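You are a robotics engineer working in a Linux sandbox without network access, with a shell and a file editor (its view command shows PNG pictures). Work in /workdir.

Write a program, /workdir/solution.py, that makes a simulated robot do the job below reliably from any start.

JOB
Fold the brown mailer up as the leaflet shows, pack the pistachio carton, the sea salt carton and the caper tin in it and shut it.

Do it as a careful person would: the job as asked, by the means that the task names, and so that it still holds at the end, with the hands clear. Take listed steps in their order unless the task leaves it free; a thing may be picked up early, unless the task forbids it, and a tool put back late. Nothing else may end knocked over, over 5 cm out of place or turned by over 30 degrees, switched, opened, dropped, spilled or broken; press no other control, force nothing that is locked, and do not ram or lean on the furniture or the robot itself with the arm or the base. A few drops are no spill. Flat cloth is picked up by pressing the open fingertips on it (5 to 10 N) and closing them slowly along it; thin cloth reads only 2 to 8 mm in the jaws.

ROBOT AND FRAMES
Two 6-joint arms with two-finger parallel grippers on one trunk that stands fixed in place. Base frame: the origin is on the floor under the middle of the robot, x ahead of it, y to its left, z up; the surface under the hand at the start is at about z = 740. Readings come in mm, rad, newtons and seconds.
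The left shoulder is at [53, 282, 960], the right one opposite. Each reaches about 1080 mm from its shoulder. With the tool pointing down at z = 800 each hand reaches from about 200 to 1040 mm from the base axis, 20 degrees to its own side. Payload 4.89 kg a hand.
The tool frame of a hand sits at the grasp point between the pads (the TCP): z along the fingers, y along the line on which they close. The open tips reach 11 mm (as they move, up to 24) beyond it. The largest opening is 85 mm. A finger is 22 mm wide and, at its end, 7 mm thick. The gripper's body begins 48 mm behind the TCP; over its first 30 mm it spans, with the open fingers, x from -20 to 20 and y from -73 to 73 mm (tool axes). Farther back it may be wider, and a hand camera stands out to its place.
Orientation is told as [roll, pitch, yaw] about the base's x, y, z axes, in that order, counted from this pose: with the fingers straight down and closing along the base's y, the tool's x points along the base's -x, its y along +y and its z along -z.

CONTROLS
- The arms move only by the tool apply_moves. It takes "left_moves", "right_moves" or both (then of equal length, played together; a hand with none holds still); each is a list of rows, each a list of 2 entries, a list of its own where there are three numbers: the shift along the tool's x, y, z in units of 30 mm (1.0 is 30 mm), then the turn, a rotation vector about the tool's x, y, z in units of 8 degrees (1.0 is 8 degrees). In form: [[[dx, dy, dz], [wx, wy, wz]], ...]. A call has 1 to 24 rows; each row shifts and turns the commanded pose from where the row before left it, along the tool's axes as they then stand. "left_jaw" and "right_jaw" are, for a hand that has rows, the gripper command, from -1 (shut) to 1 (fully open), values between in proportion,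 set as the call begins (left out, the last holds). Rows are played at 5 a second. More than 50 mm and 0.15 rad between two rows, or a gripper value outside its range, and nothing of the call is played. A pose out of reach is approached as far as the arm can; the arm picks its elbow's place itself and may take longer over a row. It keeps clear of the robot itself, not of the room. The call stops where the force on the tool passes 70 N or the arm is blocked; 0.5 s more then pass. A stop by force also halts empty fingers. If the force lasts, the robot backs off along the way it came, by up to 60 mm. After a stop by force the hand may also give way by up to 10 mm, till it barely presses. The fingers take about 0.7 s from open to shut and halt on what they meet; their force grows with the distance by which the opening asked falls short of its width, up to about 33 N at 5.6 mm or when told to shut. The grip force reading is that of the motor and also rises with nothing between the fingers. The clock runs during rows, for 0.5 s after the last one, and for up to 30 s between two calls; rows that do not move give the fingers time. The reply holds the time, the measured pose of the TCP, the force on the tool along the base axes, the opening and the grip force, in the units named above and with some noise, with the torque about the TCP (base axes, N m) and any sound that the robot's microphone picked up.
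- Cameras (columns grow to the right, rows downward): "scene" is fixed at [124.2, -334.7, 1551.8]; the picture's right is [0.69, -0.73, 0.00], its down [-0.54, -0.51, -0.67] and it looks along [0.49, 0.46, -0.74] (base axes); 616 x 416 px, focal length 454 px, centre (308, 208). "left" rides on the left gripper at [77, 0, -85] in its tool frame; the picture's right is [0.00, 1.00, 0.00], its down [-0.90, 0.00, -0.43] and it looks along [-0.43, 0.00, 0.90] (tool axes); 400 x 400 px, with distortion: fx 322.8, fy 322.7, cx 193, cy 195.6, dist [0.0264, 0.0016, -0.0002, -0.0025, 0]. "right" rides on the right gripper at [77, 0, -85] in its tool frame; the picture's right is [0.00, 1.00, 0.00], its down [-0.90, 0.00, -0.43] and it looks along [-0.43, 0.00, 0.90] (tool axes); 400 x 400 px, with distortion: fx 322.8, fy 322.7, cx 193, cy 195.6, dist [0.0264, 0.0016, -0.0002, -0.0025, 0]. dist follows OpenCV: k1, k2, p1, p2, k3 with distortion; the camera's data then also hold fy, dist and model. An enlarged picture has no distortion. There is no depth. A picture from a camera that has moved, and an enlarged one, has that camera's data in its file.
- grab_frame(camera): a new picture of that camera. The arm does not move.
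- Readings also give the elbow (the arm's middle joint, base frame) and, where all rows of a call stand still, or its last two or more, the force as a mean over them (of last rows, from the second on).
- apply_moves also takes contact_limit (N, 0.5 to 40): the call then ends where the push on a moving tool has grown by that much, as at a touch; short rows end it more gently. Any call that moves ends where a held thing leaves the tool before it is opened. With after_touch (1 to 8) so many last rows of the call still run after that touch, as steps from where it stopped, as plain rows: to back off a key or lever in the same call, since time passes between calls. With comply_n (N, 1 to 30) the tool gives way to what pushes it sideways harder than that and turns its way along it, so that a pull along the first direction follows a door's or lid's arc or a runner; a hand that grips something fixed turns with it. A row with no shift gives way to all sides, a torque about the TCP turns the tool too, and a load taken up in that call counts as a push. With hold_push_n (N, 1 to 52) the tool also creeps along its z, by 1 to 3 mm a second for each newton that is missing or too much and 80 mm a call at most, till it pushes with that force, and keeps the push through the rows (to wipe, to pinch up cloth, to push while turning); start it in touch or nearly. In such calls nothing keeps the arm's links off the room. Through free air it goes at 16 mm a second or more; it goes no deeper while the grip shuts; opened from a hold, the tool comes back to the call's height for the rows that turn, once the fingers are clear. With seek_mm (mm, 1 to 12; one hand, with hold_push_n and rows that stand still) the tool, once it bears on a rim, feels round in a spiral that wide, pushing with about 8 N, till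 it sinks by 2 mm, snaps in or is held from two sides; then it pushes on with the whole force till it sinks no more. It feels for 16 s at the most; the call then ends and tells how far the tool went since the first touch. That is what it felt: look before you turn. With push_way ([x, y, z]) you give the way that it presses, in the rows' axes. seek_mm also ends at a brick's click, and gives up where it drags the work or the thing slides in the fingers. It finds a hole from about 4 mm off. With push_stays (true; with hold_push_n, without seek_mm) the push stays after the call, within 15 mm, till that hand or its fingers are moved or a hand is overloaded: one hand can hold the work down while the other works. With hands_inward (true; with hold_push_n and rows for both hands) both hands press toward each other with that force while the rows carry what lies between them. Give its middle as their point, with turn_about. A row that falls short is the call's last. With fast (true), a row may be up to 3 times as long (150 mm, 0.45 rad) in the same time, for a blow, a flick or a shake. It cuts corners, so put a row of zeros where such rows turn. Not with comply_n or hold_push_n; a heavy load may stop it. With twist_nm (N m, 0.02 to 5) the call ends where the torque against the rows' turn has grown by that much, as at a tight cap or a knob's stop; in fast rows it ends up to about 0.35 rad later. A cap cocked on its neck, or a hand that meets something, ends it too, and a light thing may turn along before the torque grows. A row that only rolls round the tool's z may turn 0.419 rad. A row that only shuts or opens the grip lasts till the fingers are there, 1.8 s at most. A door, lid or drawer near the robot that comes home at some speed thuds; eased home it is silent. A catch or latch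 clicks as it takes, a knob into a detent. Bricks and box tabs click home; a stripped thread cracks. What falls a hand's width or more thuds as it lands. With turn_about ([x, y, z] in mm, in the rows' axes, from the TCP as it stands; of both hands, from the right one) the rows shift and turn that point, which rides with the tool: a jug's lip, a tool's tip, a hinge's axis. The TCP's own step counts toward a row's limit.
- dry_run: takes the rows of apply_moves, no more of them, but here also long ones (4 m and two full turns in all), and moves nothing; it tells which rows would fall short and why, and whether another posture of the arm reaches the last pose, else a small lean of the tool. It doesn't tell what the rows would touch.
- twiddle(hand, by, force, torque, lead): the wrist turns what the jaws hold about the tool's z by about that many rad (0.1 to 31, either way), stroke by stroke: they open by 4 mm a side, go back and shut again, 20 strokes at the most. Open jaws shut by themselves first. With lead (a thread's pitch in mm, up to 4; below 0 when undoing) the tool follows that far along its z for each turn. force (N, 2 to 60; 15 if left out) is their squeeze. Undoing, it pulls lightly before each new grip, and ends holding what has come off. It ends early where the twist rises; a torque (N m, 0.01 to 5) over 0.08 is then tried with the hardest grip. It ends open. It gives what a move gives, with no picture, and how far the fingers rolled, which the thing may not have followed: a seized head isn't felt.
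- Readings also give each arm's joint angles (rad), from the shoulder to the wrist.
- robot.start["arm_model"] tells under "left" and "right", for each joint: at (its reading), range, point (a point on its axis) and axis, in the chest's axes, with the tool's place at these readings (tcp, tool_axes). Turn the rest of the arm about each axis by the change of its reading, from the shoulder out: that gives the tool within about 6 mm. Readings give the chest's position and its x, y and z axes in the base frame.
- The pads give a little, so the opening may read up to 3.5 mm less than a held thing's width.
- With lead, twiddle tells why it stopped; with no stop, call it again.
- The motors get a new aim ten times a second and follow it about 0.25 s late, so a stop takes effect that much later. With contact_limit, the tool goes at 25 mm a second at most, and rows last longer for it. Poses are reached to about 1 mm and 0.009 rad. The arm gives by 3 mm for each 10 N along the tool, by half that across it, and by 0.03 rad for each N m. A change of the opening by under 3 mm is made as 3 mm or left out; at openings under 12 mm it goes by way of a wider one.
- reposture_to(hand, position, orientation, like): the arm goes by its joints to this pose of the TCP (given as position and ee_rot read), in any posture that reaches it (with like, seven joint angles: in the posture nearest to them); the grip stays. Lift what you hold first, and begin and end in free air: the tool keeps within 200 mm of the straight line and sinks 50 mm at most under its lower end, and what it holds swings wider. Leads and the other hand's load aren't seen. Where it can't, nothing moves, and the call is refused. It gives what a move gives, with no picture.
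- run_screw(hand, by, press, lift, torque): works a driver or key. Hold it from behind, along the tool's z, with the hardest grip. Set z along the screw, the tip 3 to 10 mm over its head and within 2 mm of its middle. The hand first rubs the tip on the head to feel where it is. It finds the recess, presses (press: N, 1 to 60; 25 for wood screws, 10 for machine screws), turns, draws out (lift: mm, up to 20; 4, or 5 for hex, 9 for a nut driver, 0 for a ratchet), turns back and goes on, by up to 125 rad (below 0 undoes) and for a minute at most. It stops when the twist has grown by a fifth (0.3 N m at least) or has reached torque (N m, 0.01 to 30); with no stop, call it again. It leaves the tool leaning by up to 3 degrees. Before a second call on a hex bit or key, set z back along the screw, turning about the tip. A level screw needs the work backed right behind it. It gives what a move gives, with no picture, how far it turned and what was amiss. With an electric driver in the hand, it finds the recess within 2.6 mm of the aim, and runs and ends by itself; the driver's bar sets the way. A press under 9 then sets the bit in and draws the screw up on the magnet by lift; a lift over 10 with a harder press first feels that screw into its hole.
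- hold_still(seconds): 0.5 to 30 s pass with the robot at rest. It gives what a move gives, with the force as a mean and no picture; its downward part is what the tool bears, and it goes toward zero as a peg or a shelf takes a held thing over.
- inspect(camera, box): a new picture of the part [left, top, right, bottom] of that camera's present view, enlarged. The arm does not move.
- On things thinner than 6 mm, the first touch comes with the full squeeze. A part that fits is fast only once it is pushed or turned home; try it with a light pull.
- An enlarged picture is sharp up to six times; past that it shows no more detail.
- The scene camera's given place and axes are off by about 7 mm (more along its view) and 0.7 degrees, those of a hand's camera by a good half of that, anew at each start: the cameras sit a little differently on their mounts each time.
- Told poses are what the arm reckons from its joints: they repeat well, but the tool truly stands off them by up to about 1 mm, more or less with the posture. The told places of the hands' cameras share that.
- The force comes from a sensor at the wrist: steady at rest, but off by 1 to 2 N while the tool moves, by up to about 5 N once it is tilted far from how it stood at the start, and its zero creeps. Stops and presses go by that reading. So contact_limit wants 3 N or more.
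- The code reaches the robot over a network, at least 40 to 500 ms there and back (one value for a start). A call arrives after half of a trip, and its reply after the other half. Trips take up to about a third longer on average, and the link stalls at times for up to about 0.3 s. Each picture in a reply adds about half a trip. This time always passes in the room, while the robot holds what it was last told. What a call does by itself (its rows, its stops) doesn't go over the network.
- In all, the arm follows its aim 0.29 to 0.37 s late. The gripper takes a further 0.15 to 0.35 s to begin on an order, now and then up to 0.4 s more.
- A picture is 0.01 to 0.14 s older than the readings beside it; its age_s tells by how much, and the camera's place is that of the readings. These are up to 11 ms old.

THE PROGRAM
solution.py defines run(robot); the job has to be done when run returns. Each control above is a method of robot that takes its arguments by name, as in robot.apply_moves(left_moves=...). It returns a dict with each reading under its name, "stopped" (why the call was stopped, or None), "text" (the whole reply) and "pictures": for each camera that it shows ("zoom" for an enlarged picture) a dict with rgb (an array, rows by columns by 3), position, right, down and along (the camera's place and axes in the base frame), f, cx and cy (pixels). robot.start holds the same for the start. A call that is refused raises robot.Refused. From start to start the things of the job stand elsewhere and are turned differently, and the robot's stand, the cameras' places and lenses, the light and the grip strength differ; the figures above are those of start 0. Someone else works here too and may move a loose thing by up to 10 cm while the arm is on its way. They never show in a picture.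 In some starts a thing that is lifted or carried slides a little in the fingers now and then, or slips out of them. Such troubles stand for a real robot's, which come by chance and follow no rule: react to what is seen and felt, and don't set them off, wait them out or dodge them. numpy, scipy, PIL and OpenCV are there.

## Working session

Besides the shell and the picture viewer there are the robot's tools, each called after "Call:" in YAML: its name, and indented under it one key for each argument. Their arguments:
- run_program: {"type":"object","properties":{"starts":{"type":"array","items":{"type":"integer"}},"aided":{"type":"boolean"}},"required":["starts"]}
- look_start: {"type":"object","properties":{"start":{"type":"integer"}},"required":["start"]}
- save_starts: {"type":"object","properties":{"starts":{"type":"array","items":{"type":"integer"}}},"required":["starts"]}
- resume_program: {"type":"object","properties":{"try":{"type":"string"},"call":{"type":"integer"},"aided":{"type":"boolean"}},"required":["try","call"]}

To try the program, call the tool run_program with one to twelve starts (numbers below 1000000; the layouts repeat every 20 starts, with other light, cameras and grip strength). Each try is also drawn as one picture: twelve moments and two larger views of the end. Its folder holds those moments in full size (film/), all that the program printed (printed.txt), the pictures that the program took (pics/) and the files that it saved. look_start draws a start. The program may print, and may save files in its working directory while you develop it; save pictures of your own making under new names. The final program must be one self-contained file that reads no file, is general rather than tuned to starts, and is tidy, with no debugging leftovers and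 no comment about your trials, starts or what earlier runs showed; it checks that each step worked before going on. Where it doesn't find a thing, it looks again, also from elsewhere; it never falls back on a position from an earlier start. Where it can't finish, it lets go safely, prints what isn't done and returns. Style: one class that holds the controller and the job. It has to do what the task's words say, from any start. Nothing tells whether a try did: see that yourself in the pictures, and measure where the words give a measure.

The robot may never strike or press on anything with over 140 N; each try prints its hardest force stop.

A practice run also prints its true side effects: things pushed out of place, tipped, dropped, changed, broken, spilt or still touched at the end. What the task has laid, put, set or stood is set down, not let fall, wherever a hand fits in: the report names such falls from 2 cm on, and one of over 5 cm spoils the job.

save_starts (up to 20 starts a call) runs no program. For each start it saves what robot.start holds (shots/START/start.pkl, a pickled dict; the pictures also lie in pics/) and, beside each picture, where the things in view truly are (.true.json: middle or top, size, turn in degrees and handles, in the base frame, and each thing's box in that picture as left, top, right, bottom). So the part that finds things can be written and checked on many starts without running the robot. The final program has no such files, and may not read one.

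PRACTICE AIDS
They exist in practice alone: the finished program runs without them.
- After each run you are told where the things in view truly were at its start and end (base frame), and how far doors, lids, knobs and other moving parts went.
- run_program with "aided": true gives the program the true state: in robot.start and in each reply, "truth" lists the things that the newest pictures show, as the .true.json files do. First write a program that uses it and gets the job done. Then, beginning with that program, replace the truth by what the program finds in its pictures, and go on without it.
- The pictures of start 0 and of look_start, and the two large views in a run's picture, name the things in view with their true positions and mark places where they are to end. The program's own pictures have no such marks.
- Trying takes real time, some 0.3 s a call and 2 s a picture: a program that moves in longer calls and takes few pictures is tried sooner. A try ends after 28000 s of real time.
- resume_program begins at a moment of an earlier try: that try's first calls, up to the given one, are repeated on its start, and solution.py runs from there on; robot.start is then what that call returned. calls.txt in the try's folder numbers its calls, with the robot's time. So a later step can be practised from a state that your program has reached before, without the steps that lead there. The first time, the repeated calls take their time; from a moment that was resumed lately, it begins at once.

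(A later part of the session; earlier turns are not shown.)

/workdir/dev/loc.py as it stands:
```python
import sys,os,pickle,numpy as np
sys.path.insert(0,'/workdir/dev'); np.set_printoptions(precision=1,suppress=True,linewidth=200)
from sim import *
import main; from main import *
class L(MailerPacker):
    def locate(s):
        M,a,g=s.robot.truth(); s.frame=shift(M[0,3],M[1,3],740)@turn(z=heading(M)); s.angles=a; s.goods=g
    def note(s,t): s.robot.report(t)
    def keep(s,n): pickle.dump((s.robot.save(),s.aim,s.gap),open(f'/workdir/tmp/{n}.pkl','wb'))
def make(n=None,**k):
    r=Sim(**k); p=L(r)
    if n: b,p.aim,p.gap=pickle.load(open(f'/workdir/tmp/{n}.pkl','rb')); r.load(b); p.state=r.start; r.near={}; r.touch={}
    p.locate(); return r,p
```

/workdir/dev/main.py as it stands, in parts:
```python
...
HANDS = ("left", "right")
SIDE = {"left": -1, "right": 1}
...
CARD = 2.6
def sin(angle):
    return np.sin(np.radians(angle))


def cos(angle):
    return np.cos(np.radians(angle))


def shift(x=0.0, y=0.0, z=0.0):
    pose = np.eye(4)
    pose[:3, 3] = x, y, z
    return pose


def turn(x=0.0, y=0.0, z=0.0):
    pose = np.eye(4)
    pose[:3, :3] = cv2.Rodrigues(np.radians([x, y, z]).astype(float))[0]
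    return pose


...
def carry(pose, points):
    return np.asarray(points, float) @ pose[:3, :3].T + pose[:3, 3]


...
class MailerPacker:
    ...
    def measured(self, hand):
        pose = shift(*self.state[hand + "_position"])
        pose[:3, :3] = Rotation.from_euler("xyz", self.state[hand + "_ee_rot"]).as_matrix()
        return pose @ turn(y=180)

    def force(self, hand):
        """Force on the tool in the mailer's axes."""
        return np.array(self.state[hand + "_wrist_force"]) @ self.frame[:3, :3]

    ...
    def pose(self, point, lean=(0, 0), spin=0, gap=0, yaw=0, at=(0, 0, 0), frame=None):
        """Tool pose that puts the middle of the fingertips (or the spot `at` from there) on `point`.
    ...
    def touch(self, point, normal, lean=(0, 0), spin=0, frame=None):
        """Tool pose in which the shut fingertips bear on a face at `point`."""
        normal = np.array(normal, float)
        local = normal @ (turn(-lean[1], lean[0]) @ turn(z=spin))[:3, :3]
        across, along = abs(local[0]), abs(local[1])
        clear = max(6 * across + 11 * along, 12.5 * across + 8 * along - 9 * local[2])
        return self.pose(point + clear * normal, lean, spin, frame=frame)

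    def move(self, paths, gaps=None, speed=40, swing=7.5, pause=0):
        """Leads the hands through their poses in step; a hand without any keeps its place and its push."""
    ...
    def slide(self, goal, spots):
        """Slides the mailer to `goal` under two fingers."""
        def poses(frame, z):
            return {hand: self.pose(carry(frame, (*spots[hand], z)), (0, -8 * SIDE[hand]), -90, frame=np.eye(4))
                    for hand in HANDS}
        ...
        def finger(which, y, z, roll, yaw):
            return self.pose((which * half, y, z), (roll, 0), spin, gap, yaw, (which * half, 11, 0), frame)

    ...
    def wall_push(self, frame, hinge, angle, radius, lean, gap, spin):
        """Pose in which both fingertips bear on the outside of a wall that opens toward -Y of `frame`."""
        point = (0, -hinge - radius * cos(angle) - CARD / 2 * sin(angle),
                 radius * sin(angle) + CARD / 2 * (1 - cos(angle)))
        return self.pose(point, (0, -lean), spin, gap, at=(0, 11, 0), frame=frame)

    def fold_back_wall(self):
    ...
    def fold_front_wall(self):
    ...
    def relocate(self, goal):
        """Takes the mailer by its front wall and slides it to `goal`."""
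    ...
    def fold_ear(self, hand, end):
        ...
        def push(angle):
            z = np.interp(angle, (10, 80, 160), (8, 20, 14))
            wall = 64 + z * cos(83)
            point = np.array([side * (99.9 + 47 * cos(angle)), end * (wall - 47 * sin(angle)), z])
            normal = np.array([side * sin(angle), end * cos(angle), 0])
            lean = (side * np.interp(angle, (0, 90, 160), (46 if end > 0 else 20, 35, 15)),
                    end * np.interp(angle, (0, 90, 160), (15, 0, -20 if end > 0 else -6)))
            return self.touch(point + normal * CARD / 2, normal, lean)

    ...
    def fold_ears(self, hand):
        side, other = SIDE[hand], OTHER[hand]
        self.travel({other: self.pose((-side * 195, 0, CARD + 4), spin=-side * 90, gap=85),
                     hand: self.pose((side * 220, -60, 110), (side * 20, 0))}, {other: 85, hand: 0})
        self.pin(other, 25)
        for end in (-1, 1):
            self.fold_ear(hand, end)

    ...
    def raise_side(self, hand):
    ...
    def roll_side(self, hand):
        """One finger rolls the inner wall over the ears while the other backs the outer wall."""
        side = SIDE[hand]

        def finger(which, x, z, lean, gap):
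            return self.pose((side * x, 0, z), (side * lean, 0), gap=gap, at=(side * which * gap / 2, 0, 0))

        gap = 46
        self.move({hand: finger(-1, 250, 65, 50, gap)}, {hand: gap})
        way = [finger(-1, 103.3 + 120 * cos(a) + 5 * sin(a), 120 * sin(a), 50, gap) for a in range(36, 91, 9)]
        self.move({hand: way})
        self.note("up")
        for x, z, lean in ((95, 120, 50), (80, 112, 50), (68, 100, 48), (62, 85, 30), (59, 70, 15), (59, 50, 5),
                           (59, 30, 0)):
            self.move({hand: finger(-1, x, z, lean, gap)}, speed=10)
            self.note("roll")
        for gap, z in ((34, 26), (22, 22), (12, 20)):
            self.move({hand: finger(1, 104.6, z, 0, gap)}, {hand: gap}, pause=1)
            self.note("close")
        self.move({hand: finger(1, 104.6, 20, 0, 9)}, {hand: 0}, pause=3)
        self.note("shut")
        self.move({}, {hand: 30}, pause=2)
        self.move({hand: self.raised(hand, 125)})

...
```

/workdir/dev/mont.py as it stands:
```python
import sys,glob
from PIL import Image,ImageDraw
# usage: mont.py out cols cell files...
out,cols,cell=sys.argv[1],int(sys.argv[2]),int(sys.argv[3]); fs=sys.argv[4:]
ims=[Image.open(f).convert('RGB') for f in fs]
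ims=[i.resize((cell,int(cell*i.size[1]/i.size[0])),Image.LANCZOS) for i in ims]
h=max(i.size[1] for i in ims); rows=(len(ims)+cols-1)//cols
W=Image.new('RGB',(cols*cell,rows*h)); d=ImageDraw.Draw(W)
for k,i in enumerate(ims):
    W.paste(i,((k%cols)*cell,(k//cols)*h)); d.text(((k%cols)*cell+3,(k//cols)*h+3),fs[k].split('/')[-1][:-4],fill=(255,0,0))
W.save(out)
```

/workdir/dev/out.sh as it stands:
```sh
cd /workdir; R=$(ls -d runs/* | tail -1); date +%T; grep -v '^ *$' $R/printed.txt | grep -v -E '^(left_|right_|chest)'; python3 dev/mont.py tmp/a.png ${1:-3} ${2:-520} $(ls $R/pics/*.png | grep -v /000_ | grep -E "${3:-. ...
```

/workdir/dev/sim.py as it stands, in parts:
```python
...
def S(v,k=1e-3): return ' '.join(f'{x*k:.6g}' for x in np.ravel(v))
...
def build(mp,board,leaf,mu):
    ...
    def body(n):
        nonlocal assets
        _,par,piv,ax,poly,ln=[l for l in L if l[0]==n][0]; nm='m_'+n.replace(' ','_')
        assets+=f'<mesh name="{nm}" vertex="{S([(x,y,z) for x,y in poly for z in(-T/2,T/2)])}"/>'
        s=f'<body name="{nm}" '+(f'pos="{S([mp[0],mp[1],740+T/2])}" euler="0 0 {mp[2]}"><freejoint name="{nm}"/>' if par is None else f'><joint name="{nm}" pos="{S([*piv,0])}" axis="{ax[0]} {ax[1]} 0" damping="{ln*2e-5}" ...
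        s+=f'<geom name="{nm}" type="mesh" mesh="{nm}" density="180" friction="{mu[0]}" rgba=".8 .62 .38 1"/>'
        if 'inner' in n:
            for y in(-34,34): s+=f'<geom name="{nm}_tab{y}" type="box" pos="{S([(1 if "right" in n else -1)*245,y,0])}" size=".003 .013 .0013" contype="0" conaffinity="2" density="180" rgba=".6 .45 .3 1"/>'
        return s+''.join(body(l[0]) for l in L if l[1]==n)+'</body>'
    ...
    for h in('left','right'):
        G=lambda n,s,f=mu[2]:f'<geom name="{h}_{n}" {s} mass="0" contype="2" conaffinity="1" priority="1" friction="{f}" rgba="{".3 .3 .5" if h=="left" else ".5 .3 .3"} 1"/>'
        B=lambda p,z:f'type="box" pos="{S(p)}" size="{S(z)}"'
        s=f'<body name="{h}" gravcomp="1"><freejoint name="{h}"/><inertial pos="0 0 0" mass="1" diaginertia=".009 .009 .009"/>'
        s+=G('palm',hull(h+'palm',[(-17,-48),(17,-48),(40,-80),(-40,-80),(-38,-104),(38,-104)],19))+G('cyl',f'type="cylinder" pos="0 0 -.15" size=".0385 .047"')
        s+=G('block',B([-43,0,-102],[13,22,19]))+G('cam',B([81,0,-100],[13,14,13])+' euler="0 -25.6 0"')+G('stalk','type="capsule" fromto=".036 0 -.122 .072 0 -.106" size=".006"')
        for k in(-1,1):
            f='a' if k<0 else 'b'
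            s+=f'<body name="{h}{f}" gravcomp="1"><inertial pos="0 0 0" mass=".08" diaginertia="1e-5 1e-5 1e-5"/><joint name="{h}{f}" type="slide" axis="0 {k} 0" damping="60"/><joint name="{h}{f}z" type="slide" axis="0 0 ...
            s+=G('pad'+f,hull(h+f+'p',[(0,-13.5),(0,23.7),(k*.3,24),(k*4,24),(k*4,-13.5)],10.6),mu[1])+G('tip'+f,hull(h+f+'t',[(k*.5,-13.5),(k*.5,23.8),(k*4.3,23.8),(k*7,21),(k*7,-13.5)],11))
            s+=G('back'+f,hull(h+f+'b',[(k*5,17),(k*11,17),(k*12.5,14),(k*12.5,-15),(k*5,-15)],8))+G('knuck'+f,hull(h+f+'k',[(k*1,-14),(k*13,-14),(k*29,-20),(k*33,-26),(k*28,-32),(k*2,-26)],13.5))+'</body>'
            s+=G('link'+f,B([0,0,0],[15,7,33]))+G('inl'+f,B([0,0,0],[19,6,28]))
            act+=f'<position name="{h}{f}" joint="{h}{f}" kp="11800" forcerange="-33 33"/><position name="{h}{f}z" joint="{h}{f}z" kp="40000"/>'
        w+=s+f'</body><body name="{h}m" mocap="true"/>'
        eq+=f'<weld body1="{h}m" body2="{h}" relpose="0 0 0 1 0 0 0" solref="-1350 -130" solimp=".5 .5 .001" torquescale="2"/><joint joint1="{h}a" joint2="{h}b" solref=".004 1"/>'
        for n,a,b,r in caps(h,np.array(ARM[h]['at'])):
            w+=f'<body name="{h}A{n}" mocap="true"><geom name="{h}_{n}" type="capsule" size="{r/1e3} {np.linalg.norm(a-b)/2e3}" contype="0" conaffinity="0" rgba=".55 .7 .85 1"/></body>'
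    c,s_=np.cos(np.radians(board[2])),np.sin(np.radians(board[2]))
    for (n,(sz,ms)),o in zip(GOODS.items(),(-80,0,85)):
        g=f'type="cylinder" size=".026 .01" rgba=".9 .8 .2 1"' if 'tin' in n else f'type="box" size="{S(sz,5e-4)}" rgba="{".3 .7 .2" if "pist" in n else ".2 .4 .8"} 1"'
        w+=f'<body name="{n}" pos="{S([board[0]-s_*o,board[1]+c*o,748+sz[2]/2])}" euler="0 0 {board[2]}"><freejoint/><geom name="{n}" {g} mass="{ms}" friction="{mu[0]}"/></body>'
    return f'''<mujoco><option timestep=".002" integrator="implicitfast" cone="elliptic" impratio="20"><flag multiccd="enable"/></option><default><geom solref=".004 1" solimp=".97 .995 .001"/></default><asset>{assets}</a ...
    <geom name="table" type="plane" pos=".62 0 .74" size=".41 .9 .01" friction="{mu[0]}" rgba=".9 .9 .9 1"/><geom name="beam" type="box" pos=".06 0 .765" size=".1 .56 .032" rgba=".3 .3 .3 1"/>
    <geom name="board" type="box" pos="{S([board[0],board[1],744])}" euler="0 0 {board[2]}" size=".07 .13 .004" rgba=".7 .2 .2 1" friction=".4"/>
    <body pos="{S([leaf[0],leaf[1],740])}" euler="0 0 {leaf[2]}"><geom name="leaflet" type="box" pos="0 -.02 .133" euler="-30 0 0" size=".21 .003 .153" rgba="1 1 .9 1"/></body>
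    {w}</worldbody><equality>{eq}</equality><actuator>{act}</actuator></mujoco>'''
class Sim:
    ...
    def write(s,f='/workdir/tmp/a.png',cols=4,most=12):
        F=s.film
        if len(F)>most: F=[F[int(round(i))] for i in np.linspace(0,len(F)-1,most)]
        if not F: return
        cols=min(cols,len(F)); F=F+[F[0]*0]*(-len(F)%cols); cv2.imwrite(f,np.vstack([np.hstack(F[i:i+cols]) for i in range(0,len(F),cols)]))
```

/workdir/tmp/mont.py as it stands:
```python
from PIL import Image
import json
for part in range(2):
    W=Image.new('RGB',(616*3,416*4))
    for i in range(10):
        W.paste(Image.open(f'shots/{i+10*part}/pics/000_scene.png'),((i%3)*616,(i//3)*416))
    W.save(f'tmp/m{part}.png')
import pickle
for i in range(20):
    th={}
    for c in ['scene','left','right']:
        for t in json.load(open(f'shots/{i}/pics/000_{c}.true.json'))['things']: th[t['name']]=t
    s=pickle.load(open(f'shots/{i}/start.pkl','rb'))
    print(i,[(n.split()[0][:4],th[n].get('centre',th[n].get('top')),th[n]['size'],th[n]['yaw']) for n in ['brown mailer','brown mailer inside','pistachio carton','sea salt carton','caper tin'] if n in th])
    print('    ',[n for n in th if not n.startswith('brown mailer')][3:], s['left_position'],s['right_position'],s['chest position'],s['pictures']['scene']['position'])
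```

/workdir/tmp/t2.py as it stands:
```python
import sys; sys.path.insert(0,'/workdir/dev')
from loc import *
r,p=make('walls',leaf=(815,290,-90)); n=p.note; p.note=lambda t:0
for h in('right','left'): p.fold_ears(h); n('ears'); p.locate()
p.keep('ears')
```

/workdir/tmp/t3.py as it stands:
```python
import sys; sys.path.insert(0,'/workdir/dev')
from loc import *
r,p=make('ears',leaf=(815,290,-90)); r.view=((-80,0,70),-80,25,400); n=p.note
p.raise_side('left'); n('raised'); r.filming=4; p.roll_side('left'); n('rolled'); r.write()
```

View /workdir/tmp/a.png

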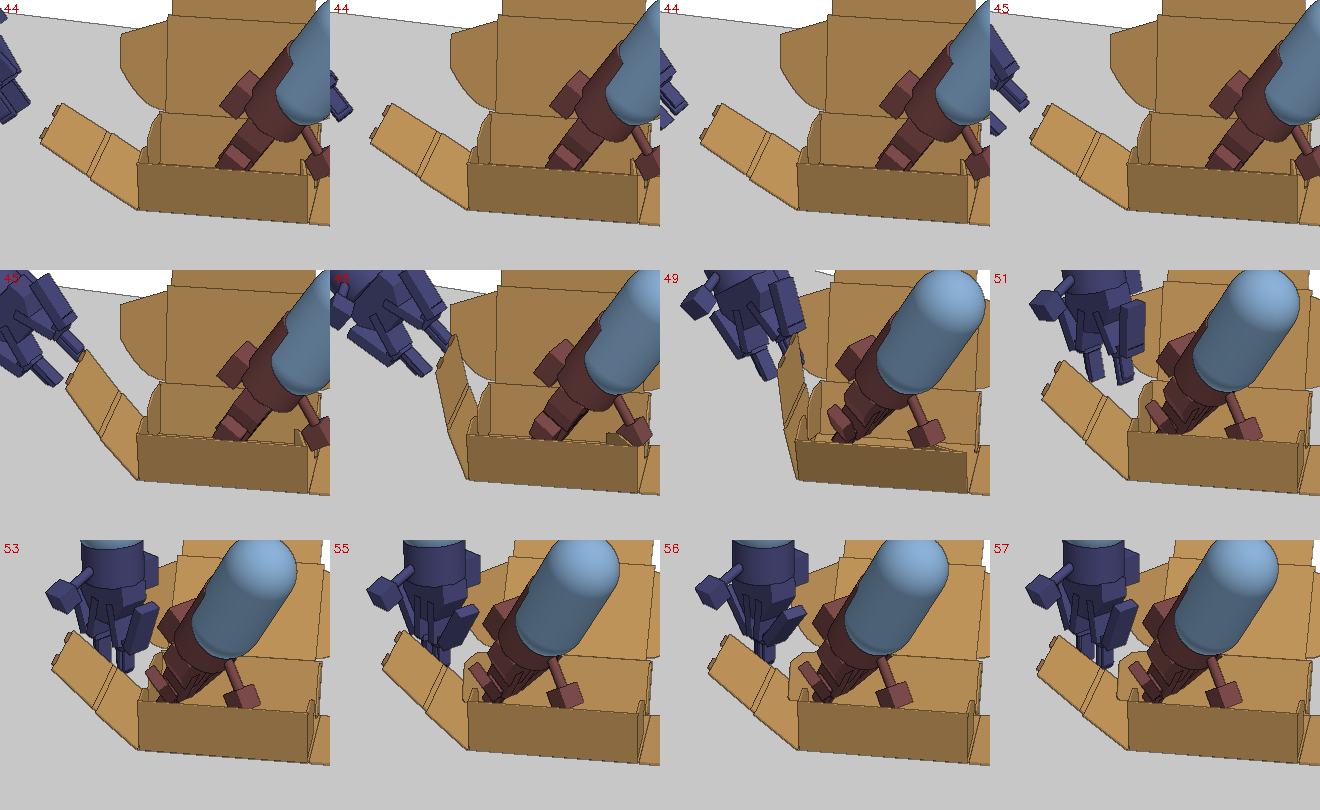

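```bash
cd /workdir && python3 - <<'E'
s=open('dev/sim.py').read()
s=s.replace('''euler="0 0 {mp[2]}"><freejoint name="{nm}"/>''','''euler="0 0 {mp[2]}" gravcomp=".97"><freejoint name="{nm}"/><inertial pos="0 0 0" mass=".4" diaginertia=".002 .002 .003"/>''')
s=s.replace('''        s+=f'<geom name="{nm}" type="mesh" mesh="{nm}" density''','''        lo,hi=np.min(poly,0),np.max(poly,0); ty=f'type="box" pos="{S([*(lo+hi)/2,0])}" size="{S([*(hi-lo)/2,T/2])}"' if len(poly)==4 and 'inner' not in n else f'type="mesh" mesh="{nm}"'
        s+=f'<geom name="{nm}" {ty} density''')
s=s.replace('impratio="20"','impratio="10"').replace('<geom solref=".004 1"','<geom solref=".006 1"')
open('dev/sim.py','w').write(s)
E
python3 tmp/t2.py; python3 tmp/t3.py
```

```text
ears t=145 #30 M=[559.1 316.6 741.3  -0.    0.  -95.1] fw=84(138) bw=82(137) rbe=87(161) rfe=88(163) Fmax [26, 13] rcard=5[block/right_lid_wing@29] r.link>R_front_ear:2 r.link>R_lid_wing:10
ears t=166 #36  lbe=86(160) lfe=89(164) Fmax [4, 26] lcard=7[block/left_lid_wing@35] l.link>L_front_ear:2 l.link>L_lid_wing:3
pushed t=176 #39 M=[557.6 298.4 741.    0.    0.  -94.7] fw=84(138) bw=82(137) lbe=86(160) lfe=89(164) rbe=87(161) rfe=88(163) Fmax [11, 72]  
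swapped t=178 #40 M=[556.4 282.8 741.3   0.   -0.  -94.9]  Fmax [0, 71] rcard=3[cam/right_front_ear@40] 
pried t=182 #41 M=[554.7 265.7 741.2   0.    0.1 -95.1] rfe=106(163) Fmax [0, 76] rcard=-0[cam/right_front_ear@41] r.cam>R_front_ear:1
up t=186 #42 M=[552.5 248.9 741.2   0.   -0.  -95.4] rfe=119(163) Fmax [0, 75] rcard=-0[cam/right_front_ear@42] r.cam>R_front_ear:1
raised t=188 #43 M=[550.2 229.5 741.1   0.   -0.1 -95.9] rfe=88(163) Fmax [0, 75] rcard=-0[cam/right_front_ear@43] r.cam>R_front_ear:1
up t=195 #45 M=[547.9 195.4 741.3   0.   -0.  -95.9] fw=86(138) lfe=70(164) Fmax [0, 70]  r.link>front_wall:1
roll t=196 #46  lbe=84(160) lfe=68(164) Fmax [0, 64]  r.link>front_wall:0
roll t=198 #47   Fmax [0, 43]  
roll t=199 #48   Fmax [0, 43]  
roll t=200 #49   Fmax [0, 43]  
roll t=202 #50   Fmax [0, 43]  
roll t=203 #51   Fmax [0, 43]  
roll t=205 #52   Fmax [0, 43]  
close t=206 #53   Fmax [0, 43]  
close t=208 #54   Fmax [0, 43]  
close t=209 #55   Fmax [0, 43]  
shut t=211 #56   Fmax [0, 43]  
rolled t=214 #58   Fmax [0, 43]  
```

View /workdir/tmp/a.png

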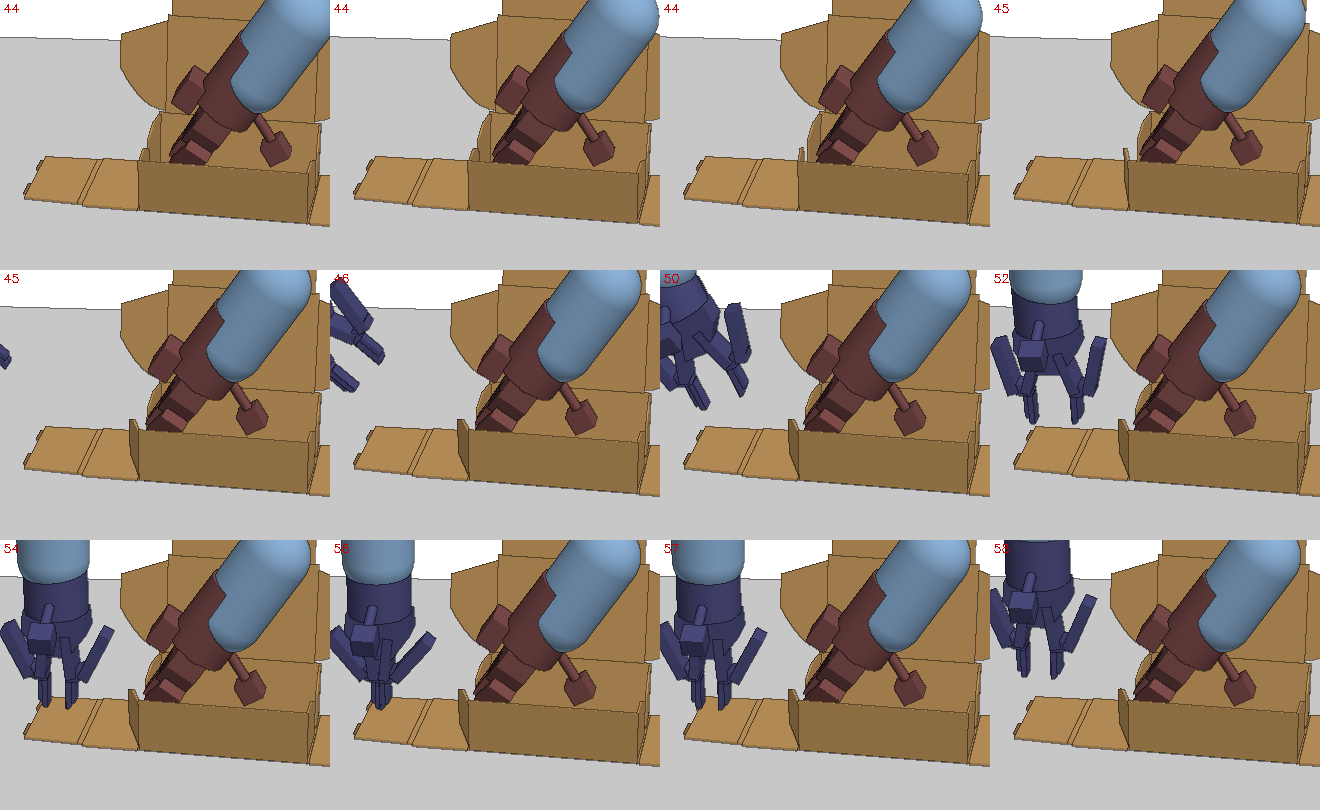

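```bash
cd /workdir && sed -i 's/damping="60"/damping="150" armature="1"/; s/damping="80"/damping="400" armature="3"/' dev/sim.py && python3 tmp/t2.py; python3 tmp/t3.py
```

```text
ears t=145 #30 M=[559.  317.1 741.4   0.   -0.1 -95.1] fw=84(138) bw=82(137) lwt=-2(2) liw=2(2) rbe=87(161) rfe=88(164) Fmax [30, 17] rcard=9[block/right_lid_wing@29] r.link>R_front_ear:2 r.link>R_lid_wing:11
ears t=166 #36  lbe=87(160) lfe=89(164) lwt=-0(2) liw=0(2) riw=2(2) Fmax [3, 29] lcard=8[block/left_lid_wing@35] l.link>L_front_ear:2
pushed t=176 #39 M=[558.9 316.8 741.3   0.    0.  -95.1] fw=84(138) bw=82(137) lbe=86(160) lfe=89(164) rbe=87(161) rfe=88(164) Fmax [8, 47]  
swapped t=179 #40  low=2(2) lwt=2(2) liw=2(2) Fmax [5, 47]  
pried t=182 #41  low=7(7) lwt=5(5) liw=4(4) Fmax [5, 47]  
up t=186 #42  lbe=89(160) low=90(90) lwt=0(9) liw=0(8) Fmax [3, 47]  
raised t=189 #43  lbe=86(160) low=44(90) Fmax [2, 47]  
up t=195 #45  lbe=88(160) low=86(90) lwt=4(9) liw=3(8) Fmax [1, 47]  
roll t=196 #46  lbe=90(160) low=91(91) lwt=5(9) Fmax [1, 47]  
roll t=198 #47  lbe=97(160) lfe=100(164) lwt=15(15) liw=11(12) Fmax [4, 47]  
roll t=199 #48  lbe=102(160) lfe=105(164) lwt=32(32) liw=9(12) Fmax [9, 47]  
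roll t=201 #49  lbe=93(160) lfe=94(164) lwt=59(59) Fmax [15, 47]  
roll t=202 #50  bw=84(137) lfe=91(164) lwt=82(82) Fmax [3, 47]  
roll t=204 #51  fw=87(138) bw=87(137) lbe=90(160) lwt=104(104) liw=11(12) Fmax [5, 47]  
roll t=205 #52  liw=31(31) Fmax [4, 47]  
close t=206 #53  liw=45(45) Fmax [3, 47]  
close t=208 #54  lfe=90(164) lwt=102(106) liw=62(62) Fmax [3, 47]  
close t=209 #55  lwt=97(106) liw=79(80) Fmax [8, 47]  
   click left
shut t=211 #56  bw=85(137) lwt=91(106) liw=90(92) Fmax [6, 47]  
rolled t=214 #58   Fmax [0, 47]  
```

```bash
cd /workdir && cat > dev/aid.py <<'E'

np.set_printoptions(precision=1,suppress=True,linewidth=200)
PIV={'back wall':(0,64),'front wall':(0,-64),'left outer wall':(-103.3,0),'right outer wall':(103.3,0)}
FLAT={'back wall':(0,98),'lid':(0,194.5),'front wall':(0,-98),'tuck flap':(0,287.3)}; ROOT={'lid':'back wall','tuck flap':'back wall'}
for sn,sg in(('left',-1),('right',1)):
    for n,(x,y,r) in {'back ear':(128.7,96.8,'back wall'),'front ear':(128.7,-96.8,'front wall'),'outer wall':(137.4,0,0),'wall top':(174.8,0,0),'inner wall':(211.6,0,0),'lid wing':(117.3,195.3,'back wall')}.items():
        FLAT[sn+' '+n]=(sg*x,y); ROOT[sn+' '+n]=r or sn+' outer wall'
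class Spy:
    def __init__(s,r): s.r=r; s.start=r.start; s.Refused=r.Refused; s.n=0; s.cur={}; s.upd(r.start)
    def upd(s,r):
        if r.get('truth'): s.cur={t['name'].replace('brown mailer','').strip():t for t in r['truth']}
        for ln in r['text'].split('\n'):
            if any(k in ln for k in('reach','sound','heard','stopped','click')): print('  !!',s.n,ln[:170])
        return r
    def __getattr__(s,n):
        def f(**k): s.n+=1; return s.upd(getattr(s.r,n)(**k))
        return f
    def frame(s):
        c=s.cur; A=[0j]; B=[complex(*c['']['centre'][:2])]
        for n,p in PIV.items():
            if n in c: A.append(complex(*p)); B.append(complex(*c[n]['pivot'][:2]))
        for n,p in FLAT.items():
            r=ROOT.get(n,n)
            if n in c and r in c and abs(c[r]['now'])<2 and abs(c[n]['now'])<2: A.append(complex(*p)); B.append(complex(*c[n]['centre'][:2]))
        A=np.array(A);B=np.array(B); a=np.angle(np.sum((B-B.mean())*np.conj(A-A.mean()))); o=B.mean()-A.mean()*np.exp(1j*a)
        return shift(o.real,o.imag,740)@turn(z=np.degrees(a))
class Noted(MailerPacker):
    old={}; oldm=None
    def note(s,tag):
        c=s.robot.cur; ab=lambda n:''.join(w[0] for w in n.split()) if n!='lid' else n; o=''
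        if '' in c:
            m=(*c['']['centre'],c['']['yaw'],c['']['tilt'])
            if m!=s.oldm: o+=' M='+','.join(f'{v:.0f}' for v in m); s.oldm=m
        for n,t in sorted(c.items()):
            if 'now' in t and abs(t['now']-s.old.get(n,0))>1: o+=f" {ab(n)}={t['now']:.0f}"; s.old[n]=t['now']
        F=[','.join(f'{v:.0f}' for v in s.force(h)) for h in HANDS] if s.frame is not None else ''
        print(f"#{s.robot.n} t={s.state['time_s']:.0f} {tag}{o} F",*F)
    def snap(s,z=50,r=130):
        c=s.robot.start['pictures'].get('scene') or s.scene()
        P=carry(s.frame,(0,0,z))-c['position']; d=P@c['along']; u=c['cx']+c['f']*(P@c['right'])/d; v=c['cy']+c['f']*(P@c['down'])/d; k=c['f']*r*1.6/d
        s.robot.inspect(camera='scene',box=[int(max(0,u-k)),int(max(0,v-k*.75)),int(min(616,u+k)),int(min(416,v+k*.75))])
    def scene(s):
        if not hasattr(s,'sc'): s.sc=s.robot.grab_frame(camera='scene')['pictures']['scene']
        return s.sc
class Aided(Noted):
    def locate(s): s.frame=s.robot.frame(); s.angles={n:t['now'] for n,t in s.robot.cur.items() if 'now' in t}
def run(robot):
    try: job(Aided(Spy(robot)))
    except Exception:
        import traceback; print(traceback.format_exc()[-900:])
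    print(' '*3000)
E
python3 - <<'E'
s=open('/workdir/dev/main.py').read()
s=s.replace("(0, -8 * SIDE[hand]), -90, frame","(0, 0), -90, frame")
open('/workdir/dev/main.py','w').write(s)
E
cat > dev/job.py <<'E'
def job(p):
    p.locate()
    p.slide(shift(440,320,740)@turn(z=-35),{'left':(-60,98),'right':(210,0)}); p.note('slid'); p.locate()
    p.fold_front_wall(); p.note('front'); p.locate()
    p.fold_back_wall(); p.note('back'); p.locate()
    p.move({'left':[p.pose((-100,250,280),gap=85),p.pose((560,620,1000),frame=np.eye(4),spin=-90)]})
    p.relocate(shift(560,320,740)@turn(z=-95)); p.note('moved'); p.locate()
    for h in('right','left'): p.fold_ears(h); p.note('ears'); p.locate()
    p.raise_side('left'); p.note('raised'); p.locate(); p.roll_side('left'); p.note('rolled'); p.snap()
E
cat > dev/lj.py <<'E'
import sys; sys.path.insert(0,'/workdir/dev')
from loc import *
exec(open('/workdir/dev/job.py').read())
r,p=make(mp=(512,212,-92.5),leaf=(940,290,-90),board=(577,-252,31)); p.snap=lambda *a,**k:0; job(p); p.keep('end')
E
python3 dev/lj.py | cut -c1-200; cat dev/main.py dev/aid.py dev/job.py > solution.py
```

```text
slid t=10 #4 M=[449.2 320.2 741.3   0.    0.  -40.3]  Fmax [28, 18]  
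pushed t=19 #7   Fmax [55, 12]  
swapped t=21 #8  fw=7(8) Fmax [55, 11]  
pried t=25 #9  fw=26(26) Fmax [55, 10]  
over t=28 #10  fw=138(138) Fmax [55, 5]  
front t=61 #12  fw=85(139) Fmax [55, 4]  
pushed t=70 #15   Fmax [8, 34]  
swapped t=73 #16   Fmax [5, 34]  
pried t=76 #17  bw=4(4) lid=4(4) Fmax [3, 34]  
over t=83 #19  bw=138(138) lid=1(12) Fmax [3, 34] lcard=11[cam/tuck_flap@18] 
back t=117 #21  bw=83(138) Fmax [2, 34] lcard=4[cam/tuck_flap@21] 
moved t=133 #28 M=[558.6 315.1 741.3  -0.    0.  -94.9]  Fmax [0, 34]  
ear over t=144 #31  fw=80(139) lwt=-2(2) liw=2(2) rfe=164(164) Fmax [28, 2]  r.link>R_front_ear:2
ear over t=151 #33  fw=85(139) bw=77(138) rbe=161(161) rfe=89(164) Fmax [29, 16] rcard=8[block/right_lid_wing@33] r.link>R_front_ear:0 r.link>R_lid_wing:10
ears t=154 #34  bw=83(138) rbe=87(161) Fmax [28, 2] rcard=12[block/right_lid_wing@34] 
ear over t=165 #37  fw=80(139) lfe=163(163) lwt=-0(2) liw=0(2) rwt=-2(2) riw=2(2) Fmax [3, 28]  l.link>L_front_ear:3
ear over t=173 #39  fw=85(139) bw=77(138) lbe=161(161) lfe=88(163) Fmax [3, 28] lcard=5[block/left_lid_wing@39] l.link>L_lid_wing:2
ears t=175 #40  bw=83(138) lbe=87(161) Fmax [1, 28]  
pushed t=185 #43  riw=-0(2) Fmax [6, 49]  
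swapped t=188 #44  low=2(3) lwt=2(2) liw=2(2) Fmax [5, 49]  
pried t=191 #45  low=7(7) lwt=5(5) liw=4(4) Fmax [5, 49]  
up t=195 #46  lbe=91(161) lfe=91(163) low=91(91) lwt=0(9) liw=0(8) Fmax [3, 49]  
raised t=198 #47  lbe=87(161) lfe=88(163) low=44(91) Fmax [4, 49]  
up t=204 #49  lbe=89(161) low=86(91) lwt=4(9) liw=3(8) Fmax [1, 49]  
roll t=205 #50  lbe=90(161) lfe=90(163) low=91(91) lwt=6(9) liw=5(8) Fmax [1, 49]  
roll t=207 #51  lbe=95(161) lfe=97(163) lwt=17(17) liw=11(12) Fmax [4, 49]  
roll t=208 #52  lbe=102(161) lfe=106(163) lwt=33(33) liw=9(12) Fmax [13, 49]  
roll t=210 #53  lbe=91(161) lfe=91(163) lwt=54(53) Fmax [21, 49]  
roll t=211 #54  lwt=81(81) Fmax [3, 49]  
roll t=213 #55  bw=86(138) lwt=99(99) liw=15(16) Fmax [5, 49]  
roll t=214 #56  fw=86(139) lfe=90(163) lwt=103(104) liw=31(31) Fmax [4, 49]  
close t=215 #57  liw=45(45) Fmax [3, 49]  
close t=217 #58  liw=62(62) Fmax [4, 49]  
close t=218 #59  lbe=89(161) lwt=97(104) liw=79(79) Fmax [10, 49]  
   click left
shut t=220 #60  lwt=91(104) liw=90(92) Fmax [10, 49]  
rolled t=223 #62   Fmax [0, 49]  
```

```bash
cd /workdir && python3 - <<'E'
s=open('/workdir/dev/main.py').read()
a=s.index("            lean = (side * np.interp(angle, (0, 90, 160)"); b=s.index("            return self.touch(point + normal * CARD")
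s=s[:a]+'''            marks = (0, 45, 90, 160)
            outward, behind = ((48, 46, 35, 15), (8, 0, -5, -20)) if end > 0 else ((20, 28, 35, 15), (15, 8, 0, -10))
            lean = (side * np.interp(angle, marks, outward), end * np.interp(angle, marks, behind))
'''+s[b:]
a=s.index("        for x, z, lean in ((95, 120, 50)"); b=s.index("            self.note(\"roll\")")
s=s[:a]+'''        for x, z, lean in ((122, 82, 50), (107, 76, 50), (106, 70, 35), (106, 62, 15), (106, 50, 3), (106, 30, 0)):
            self.move({hand: finger(1, x, z, lean, gap)}, speed=10)
'''+s[b:]
s=s.replace("        gap = 46\n","        gap = 50\n")
open('/workdir/dev/main.py','w').write(s)
E
python3 dev/lj.py | cut -c1-200 | tail -n +13; cat dev/main.py dev/aid.py dev/job.py > solution.py
```

```text
ear over t=144 #31  fw=80(139) lwt=-2(2) liw=2(2) rfe=164(164) Fmax [28, 2]  r.link>R_front_ear:2
ear over t=151 #33  fw=85(139) bw=78(138) rbe=161(161) rfe=89(164) Fmax [28, 2] rcard=7[block/right_lid_wing@33] 
ears t=154 #34  bw=83(138) rbe=87(161) Fmax [28, 1]  
ear over t=166 #37  fw=80(139) lfe=163(163) lwt=-0(2) liw=0(2) rwt=-2(2) riw=2(2) Fmax [2, 28]  l.link>L_front_ear:2
ear over t=173 #39  fw=85(139) bw=78(138) lbe=161(161) lfe=88(163) Fmax [2, 28] lcard=7[block/left_lid_wing@39] 
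ears t=176 #40  bw=83(138) lbe=87(161) Fmax [2, 28]  
pushed t=185 #43  riw=-0(2) Fmax [10, 48]  
swapped t=188 #44  low=2(2) lwt=2(2) liw=2(2) Fmax [5, 48]  
pried t=192 #45  low=7(7) lwt=5(5) liw=4(4) Fmax [5, 48]  
up t=195 #46  lbe=91(161) lfe=91(163) low=91(91) lwt=0(9) liw=0(8) Fmax [4, 48]  
raised t=198 #47  lbe=87(161) lfe=88(163) low=44(91) Fmax [4, 48]  
up t=205 #49  lbe=89(161) low=86(91) lwt=4(9) liw=3(8) Fmax [1, 48]  
roll t=206 #50  lbe=92(161) lfe=93(163) low=91(91) lwt=8(9) liw=7(8) Fmax [2, 48]  
roll t=207 #51  lbe=98(161) lfe=100(163) lwt=20(20) liw=10(12) Fmax [3, 48]  
roll t=209 #52  lbe=91(161) lfe=91(163) lwt=43(43) liw=9(12) Fmax [3, 48]  
roll t=210 #53  lbe=89(161) lfe=89(163) low=89(91) lwt=77(77) Fmax [3, 48]  
roll t=212 #54  fw=86(139) bw=87(138) lbe=91(161) low=91(91) lwt=101(101) Fmax [3, 48]  
roll t=213 #55  lwt=104(106) liw=28(28) Fmax [5, 48]  
close t=215 #56  liw=45(45) Fmax [6, 48]  
close t=216 #57  lwt=102(106) liw=62(62) Fmax [3, 48]  
close t=218 #58  lbe=89(161) lwt=97(106) liw=79(79) Fmax [6, 48]  
   click left
shut t=219 #59  lwt=91(106) liw=90(92) Fmax [7, 48]  
rolled t=223 #61   Fmax [0, 48]  
```

Call:
run_program:
  starts: [8]
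  aided: true

```text
start 8: the program ran to its end; ended at 234 s after 63 calls; force stops 1, the hardest at 70 N; side effects: kit is still touched; kit left inner is still touched; picture: runs/017_start8/film.png
truly, at the start (base frame, mm): brown mailer middle [512.0, 212.0, 741.0], turned -93.0 degrees; pistachio carton middle [619.0, -320.0, 759.0], turned 28.0 degrees; brown mailer inside top [516.0, 212.0, 743.0], turned -93.0 degrees; sea salt carton middle [577.0, -252.0, 758.0], turned 31.0 degrees; caper tin middle [533.0, -179.0, 758.0], turned 31.0 degrees; red parts board middle [577.0, -252.0, 744.0], turned 31.0 degrees; brown mailer back wall middle [610.0, 208.0, 741.0], turned to -0.0 degrees (shut 90.0, open 0.0); brown mailer front wall middle [414.0, 217.0, 741.0], turned to 0.0 degrees (shut 90.0, open 0.0); brown mailer left outer wall middle [518.0, 350.0, 741.0], turned to 0.0 degrees (shut 90.0, open 0.0); brown mailer right outer wall middle [506.0, 75.0, 741.0], turned to 0.0 degrees (shut 90.0, open 0.0); brown mailer left back ear middle [614.0, 337.0, 741.0], turned to 0.0 degrees (shut 90.0, open 0.0); brown mailer left front ear middle [421.0, 345.0, 741.0], turned to -0.0 degrees (shut 90.0, open 0.0); brown mailer right back ear middle [603.0, 79.0, 741.0], turned to 0.0 degrees (shut 90.0, open 0.0); brown mailer right front ear middle [410.0, 88.0, 741.0], turned to -0.0 degrees (shut 90.0, open 0.0); brown mailer left wall top middle [520.0, 387.0, 741.0], turned to 0.0 degrees (shut 90.0, open 0.0); brown mailer right wall top middle [504.0, 38.0, 741.0], turned to 0.0 degrees (shut 90.0, open 0.0)
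truly, at the end (base frame, mm): brown mailer middle [545.0, 387.0, 741.0], turned -103.0 degrees; pistachio carton middle [619.0, -320.0, 759.0], turned 28.0 degrees; brown mailer inside top [549.0, 387.0, 743.0], turned -103.0 degrees; sea salt carton middle [577.0, -252.0, 758.0], turned 31.0 degrees; brown mailer left inner wall middle [573.0, 503.0, 809.0], turned to 80.4 degrees (shut 90.0, open 0.0); brown mailer left wall top middle [580.0, 534.0, 795.0], turned to 34.0 degrees (shut 90.0, open 0.0); brown mailer left front ear middle [526.0, 499.0, 780.0], turned to 81.6 degrees (shut 90.0, open 0.0); brown mailer front wall middle [475.0, 404.0, 774.0], turned to 76.3 degrees (shut 90.0, open 0.0); brown mailer left outer wall middle [574.0, 511.0, 766.0], turned to 46.8 degrees (shut 90.0, open 0.0); brown mailer right front ear middle [478.0, 297.0, 780.0], turned to 83.4 degrees (shut 90.0, open 0.0); brown mailer back wall middle [638.0, 365.0, 754.0], turned to 21.9 degrees (shut 90.0, open 0.0); brown mailer right outer wall middle [513.0, 254.0, 742.0], turned to 0.5 degrees (shut 90.0, open 0.0); brown mailer left lid wing middle [684.0, 474.0, 829.0], turned to -18.0 degrees (shut 90.0, open 0.0); brown mailer left back ear middle [666.0, 491.0, 754.0], turned to 1.0 degrees (shut 90.0, open 0.0); brown mailer lid middle [649.0, 363.0, 826.0], turned to 86.4 degrees (shut 90.0, open 0.0); brown mailer right back ear middle [607.0, 240.0, 754.0], turned to 0.5 degrees (shut 90.0, open 0.0)
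truly, parts that move: brown mailer back wall turns from 90 (shut) to 0 (open) degrees: -0 at the start, -0 to 39.2 on the way, 21.9 at the end; brown mailer front wall turns from 90 (shut) to 0 (open) degrees: 0 at the start, 0 to 137.2 on the way, 76.3 at the end; brown mailer left outer wall turns from 90 (shut) to 0 (open) degrees: 0 at the start, 0 to 96.2 on the way, 46.8 at the end; brown mailer right outer wall turns from 90 (shut) to 0 (open) degrees: 0 at the start, 0 to 0.5 on the way, 0.5 at the end; brown mailer left back ear turns from 90 (shut) to 0 (open) degrees: 0 at the start, -1.5 to 1 on the way, 1 at the end; brown mailer left front ear turns from 90 (shut) to 0 (open) degrees: -0 at the start, -4.9 to 164.1 on the way, 81.6 at the end; brown mailer right back ear turns from 90 (shut) to 0 (open) degrees: 0 at the start, -1.7 to 0.5 on the way, 0.5 at the end; brown mailer right front ear turns from 90 (shut) to 0 (open) degrees: -0 at the start, -4.9 to 162.9 on the way, 83.4 at the end
```

```bash
cd /workdir && sh dev/out.sh 1 700 | cut -c1-220
```

```text
05:55:00
#4 t=11 slid M=477,335,742,-55,0 F -0,-0,-0 -1,-0,0
#7 t=20 pushed M=477,335,741,-55,0 F -4,-11,52 0,-10,6
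#8 t=22 swapped M=478,335,741,-55,0 fw=6 F -2,-9,52 0,-7,-0
#9 t=26 pried M=478,336,742,-55,0 fw=23 F -2,-7,51 -1,-9,-1
#10 t=29 over M=478,336,741,-55,0 fw=137 lfe=-3 rfe=-3 F -2,-7,50 -0,-7,3
#12 t=62 front M=479,336,741,-55,0 fw=82 lfe=-1 rfe=-1 F -1,-6,51 -0,-1,0
#15 t=72 pushed F 0,5,2 -1,-10,27
#16 t=75 swapped bw=1 lid=2 F -1,5,-0 -0,-10,27
#17 t=78 pried M=478,336,742,-55,0 bw=4 lid=4 F -0,2,1 -0,-9,26
#19 t=85 over bw=39 fw=78 llw=-15 lid=143 rlw=-15 F -1,-9,27 -2,-7,24
#21 t=119 back M=478,336,741,-55,0 bw=30 fw=74 llw=-18 lid=94 rlw=-18 F 0,-1,1 -2,-5,25
#28 t=137 moved M=560,319,741,-95,0 bw=26 fw=82 lid=92 F 0,0,-0 -0,-1,-1
#31 t=148 ear over M=560,319,742,-95,0 fw=78 rfe=163 F 3,-1,22 1,-0,0
#33 t=155 ear over M=535,385,741,-101,0 rbe=-2 rfe=84 F -1,1,13 1,-1,0
#34 t=158 ears F -2,-0,12 0,-2,-1
  !! 35 stopped in row 3 (left hand): the held thing left the tool; the commanded pose is now the measured one
#39 t=172 ear over M=535,385,742,-101,0 bw=23 lfe=164 F 0,1,0 3,-4,23
#41 t=179 ear over M=542,379,742,-104,0 bw=21 lbe=-2 lfe=85 F 0,1,-0 6,-3,22
#42 t=183 ears lfe=66 F 1,0,0 7,-3,22
#45 t=194 pushed M=543,379,741,-104,0 lid=87 F -5,1,1 8,-5,28
#46 t=197 swapped liw=2 low=2 lwt=2 F -4,-2,0 8,-5,28
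#47 t=200 pried liw=5 low=8 lwt=6 F -0,0,0 9,-5,28
#48 t=205 up fw=76 lfe=99 liw=1 low=92 lwt=0 F -1,-1,2 8,-5,28
#49 t=208 raised lfe=85 low=45 F 1,-0,1 7,-5,28
#51 t=214 up lfe=89 liw=3 low=88 lwt=3 F 0,-0,1 8,-5,28
#52 t=215 roll lfe=99 liw=6 low=92 lwt=7 F -0,-1,2 8,-5,28
#53 t=216 roll lfe=111 liw=12 low=95 lwt=13 F -1,0,2 8,-5,28
#54 t=218 roll lfe=118 liw=14 low=96 lwt=29 F -1,1,3 7,-5,28
#55 t=219 roll fw=74 lfe=113 liw=25 lwt=52 F -1,1,4 7,-5,28
#56 t=221 roll fw=72 lfe=99 liw=91 low=93 lwt=20 F 3,-0,9 6,-5,28
#57 t=223 roll lfe=89 liw=107 low=90 lwt=16 F 5,-5,28 6,-4,27
#58 t=224 close M=544,381,741,-104,0 lwt=18 F 20,-2,26 1,-4,25
#59 t=226 close M=545,386,741,-104,0 fw=74 lwt=19 F 27,1,19 -10,-1,24
#60 t=228 close M=546,389,741,-104,0 liw=108 F 30,1,18 -12,-1,23
#61 t=229 shut M=546,390,741,-104,0 lwt=22 F 29,1,17 -12,-1,23
  !! 63 stopped in row 3 (right hand): the force on the tool passed its limit at 70 N (the readings are from after the stop); the commanded pose is now the measured one
Traceback (most recent call last):
  File "solution.py", line 382, in run
    try: job(Aided(Spy(robot)))
         ~~~^^^^^^^^^^^^^^^^^^^
  File "solution.py", line 394, in job
    p.raise_side('left'); p.note('raised'); p.locate(); p.roll_side('left'); p.note('rolled'); p.snap()
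                                                        ~~~~~~~~~~~^^^^^^^^
  File "solution.py", line 331, in roll_side
    self.move({hand: self.raised(hand, 125)})
    ~~~~~~~~~^^^^^^^^^^^^^^^^^^^^^^^^^^^^^^^^
  File "solution.py", line 119, in move
    rows = rows[self.play(rows[:24], jaws):]
                ~~~~~~~~~^^^^^^^^^^^^^^^^^
  File "solution.py", line 136, in play
    raise Setback(why)
<run_path>.Setback: stopped in row 3 (right hand): the force on the tool passed its limit at 70 N (the readings are from after the stop); the commanded pose is now the measured oneTraceback (most recent call last):
  File "/workdir/dev/mont.py", line 7, in <module>
    h=max(i.size[1] for i in ims); rows=(len(ims)+cols-1)//cols
ValueError: max() iterable argument is empty
```

View /workdir/runs/017_start8/film.png

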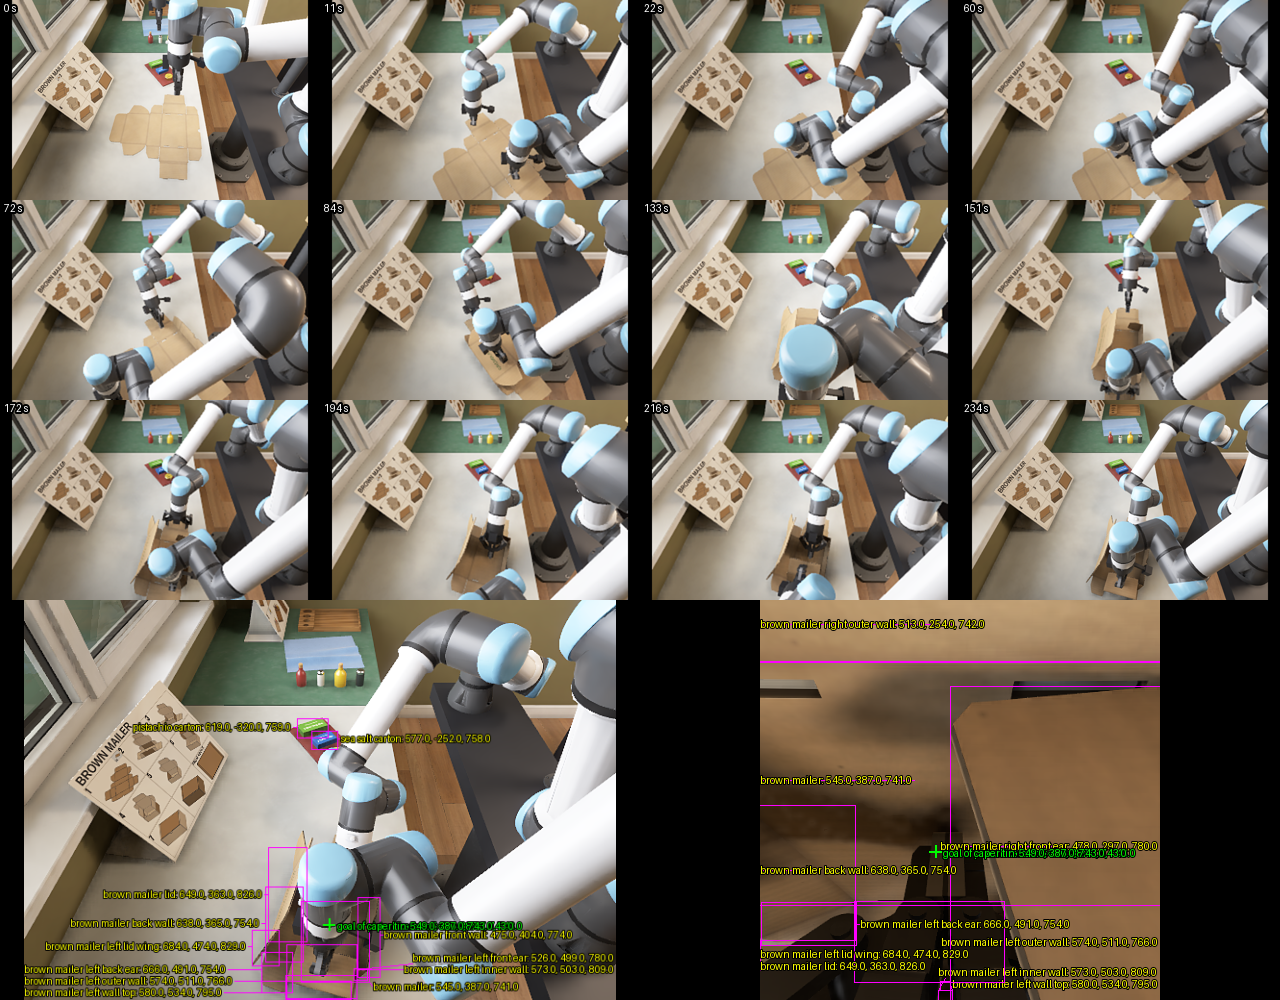

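```bash
cd /workdir && cat > dev/j2.py <<'E'
def job(p):
    p.locate(); s=p; s.aim['right']=s.measured('right'); frame = s.frame @ turn(z=180)
    s.note('start')
    for a in range(13, 56, 6):
        s.move({'left':s.pose((0, -64 - 254 * cos(a), 254 * sin(a)), (0, -35), 180, 85, at=(0, 11, 20), frame=frame)}); s.note(a)
        if a in(25,43,55): s.robot.grab_frame(camera='left'); s.robot.grab_frame(camera='scene')
    for a in range(60,131,10):
        s.move({'left':s.wall_push(frame,64,a,232,35,85,180)}); s.note(a)
    for a in range(120,40,-20):
        s.move({'left':s.wall_push(frame,64,a,232,35,85,180)}); s.note(a)
E
cat dev/main.py dev/aid.py dev/j2.py > solution.py
```

```text
(no output)
```

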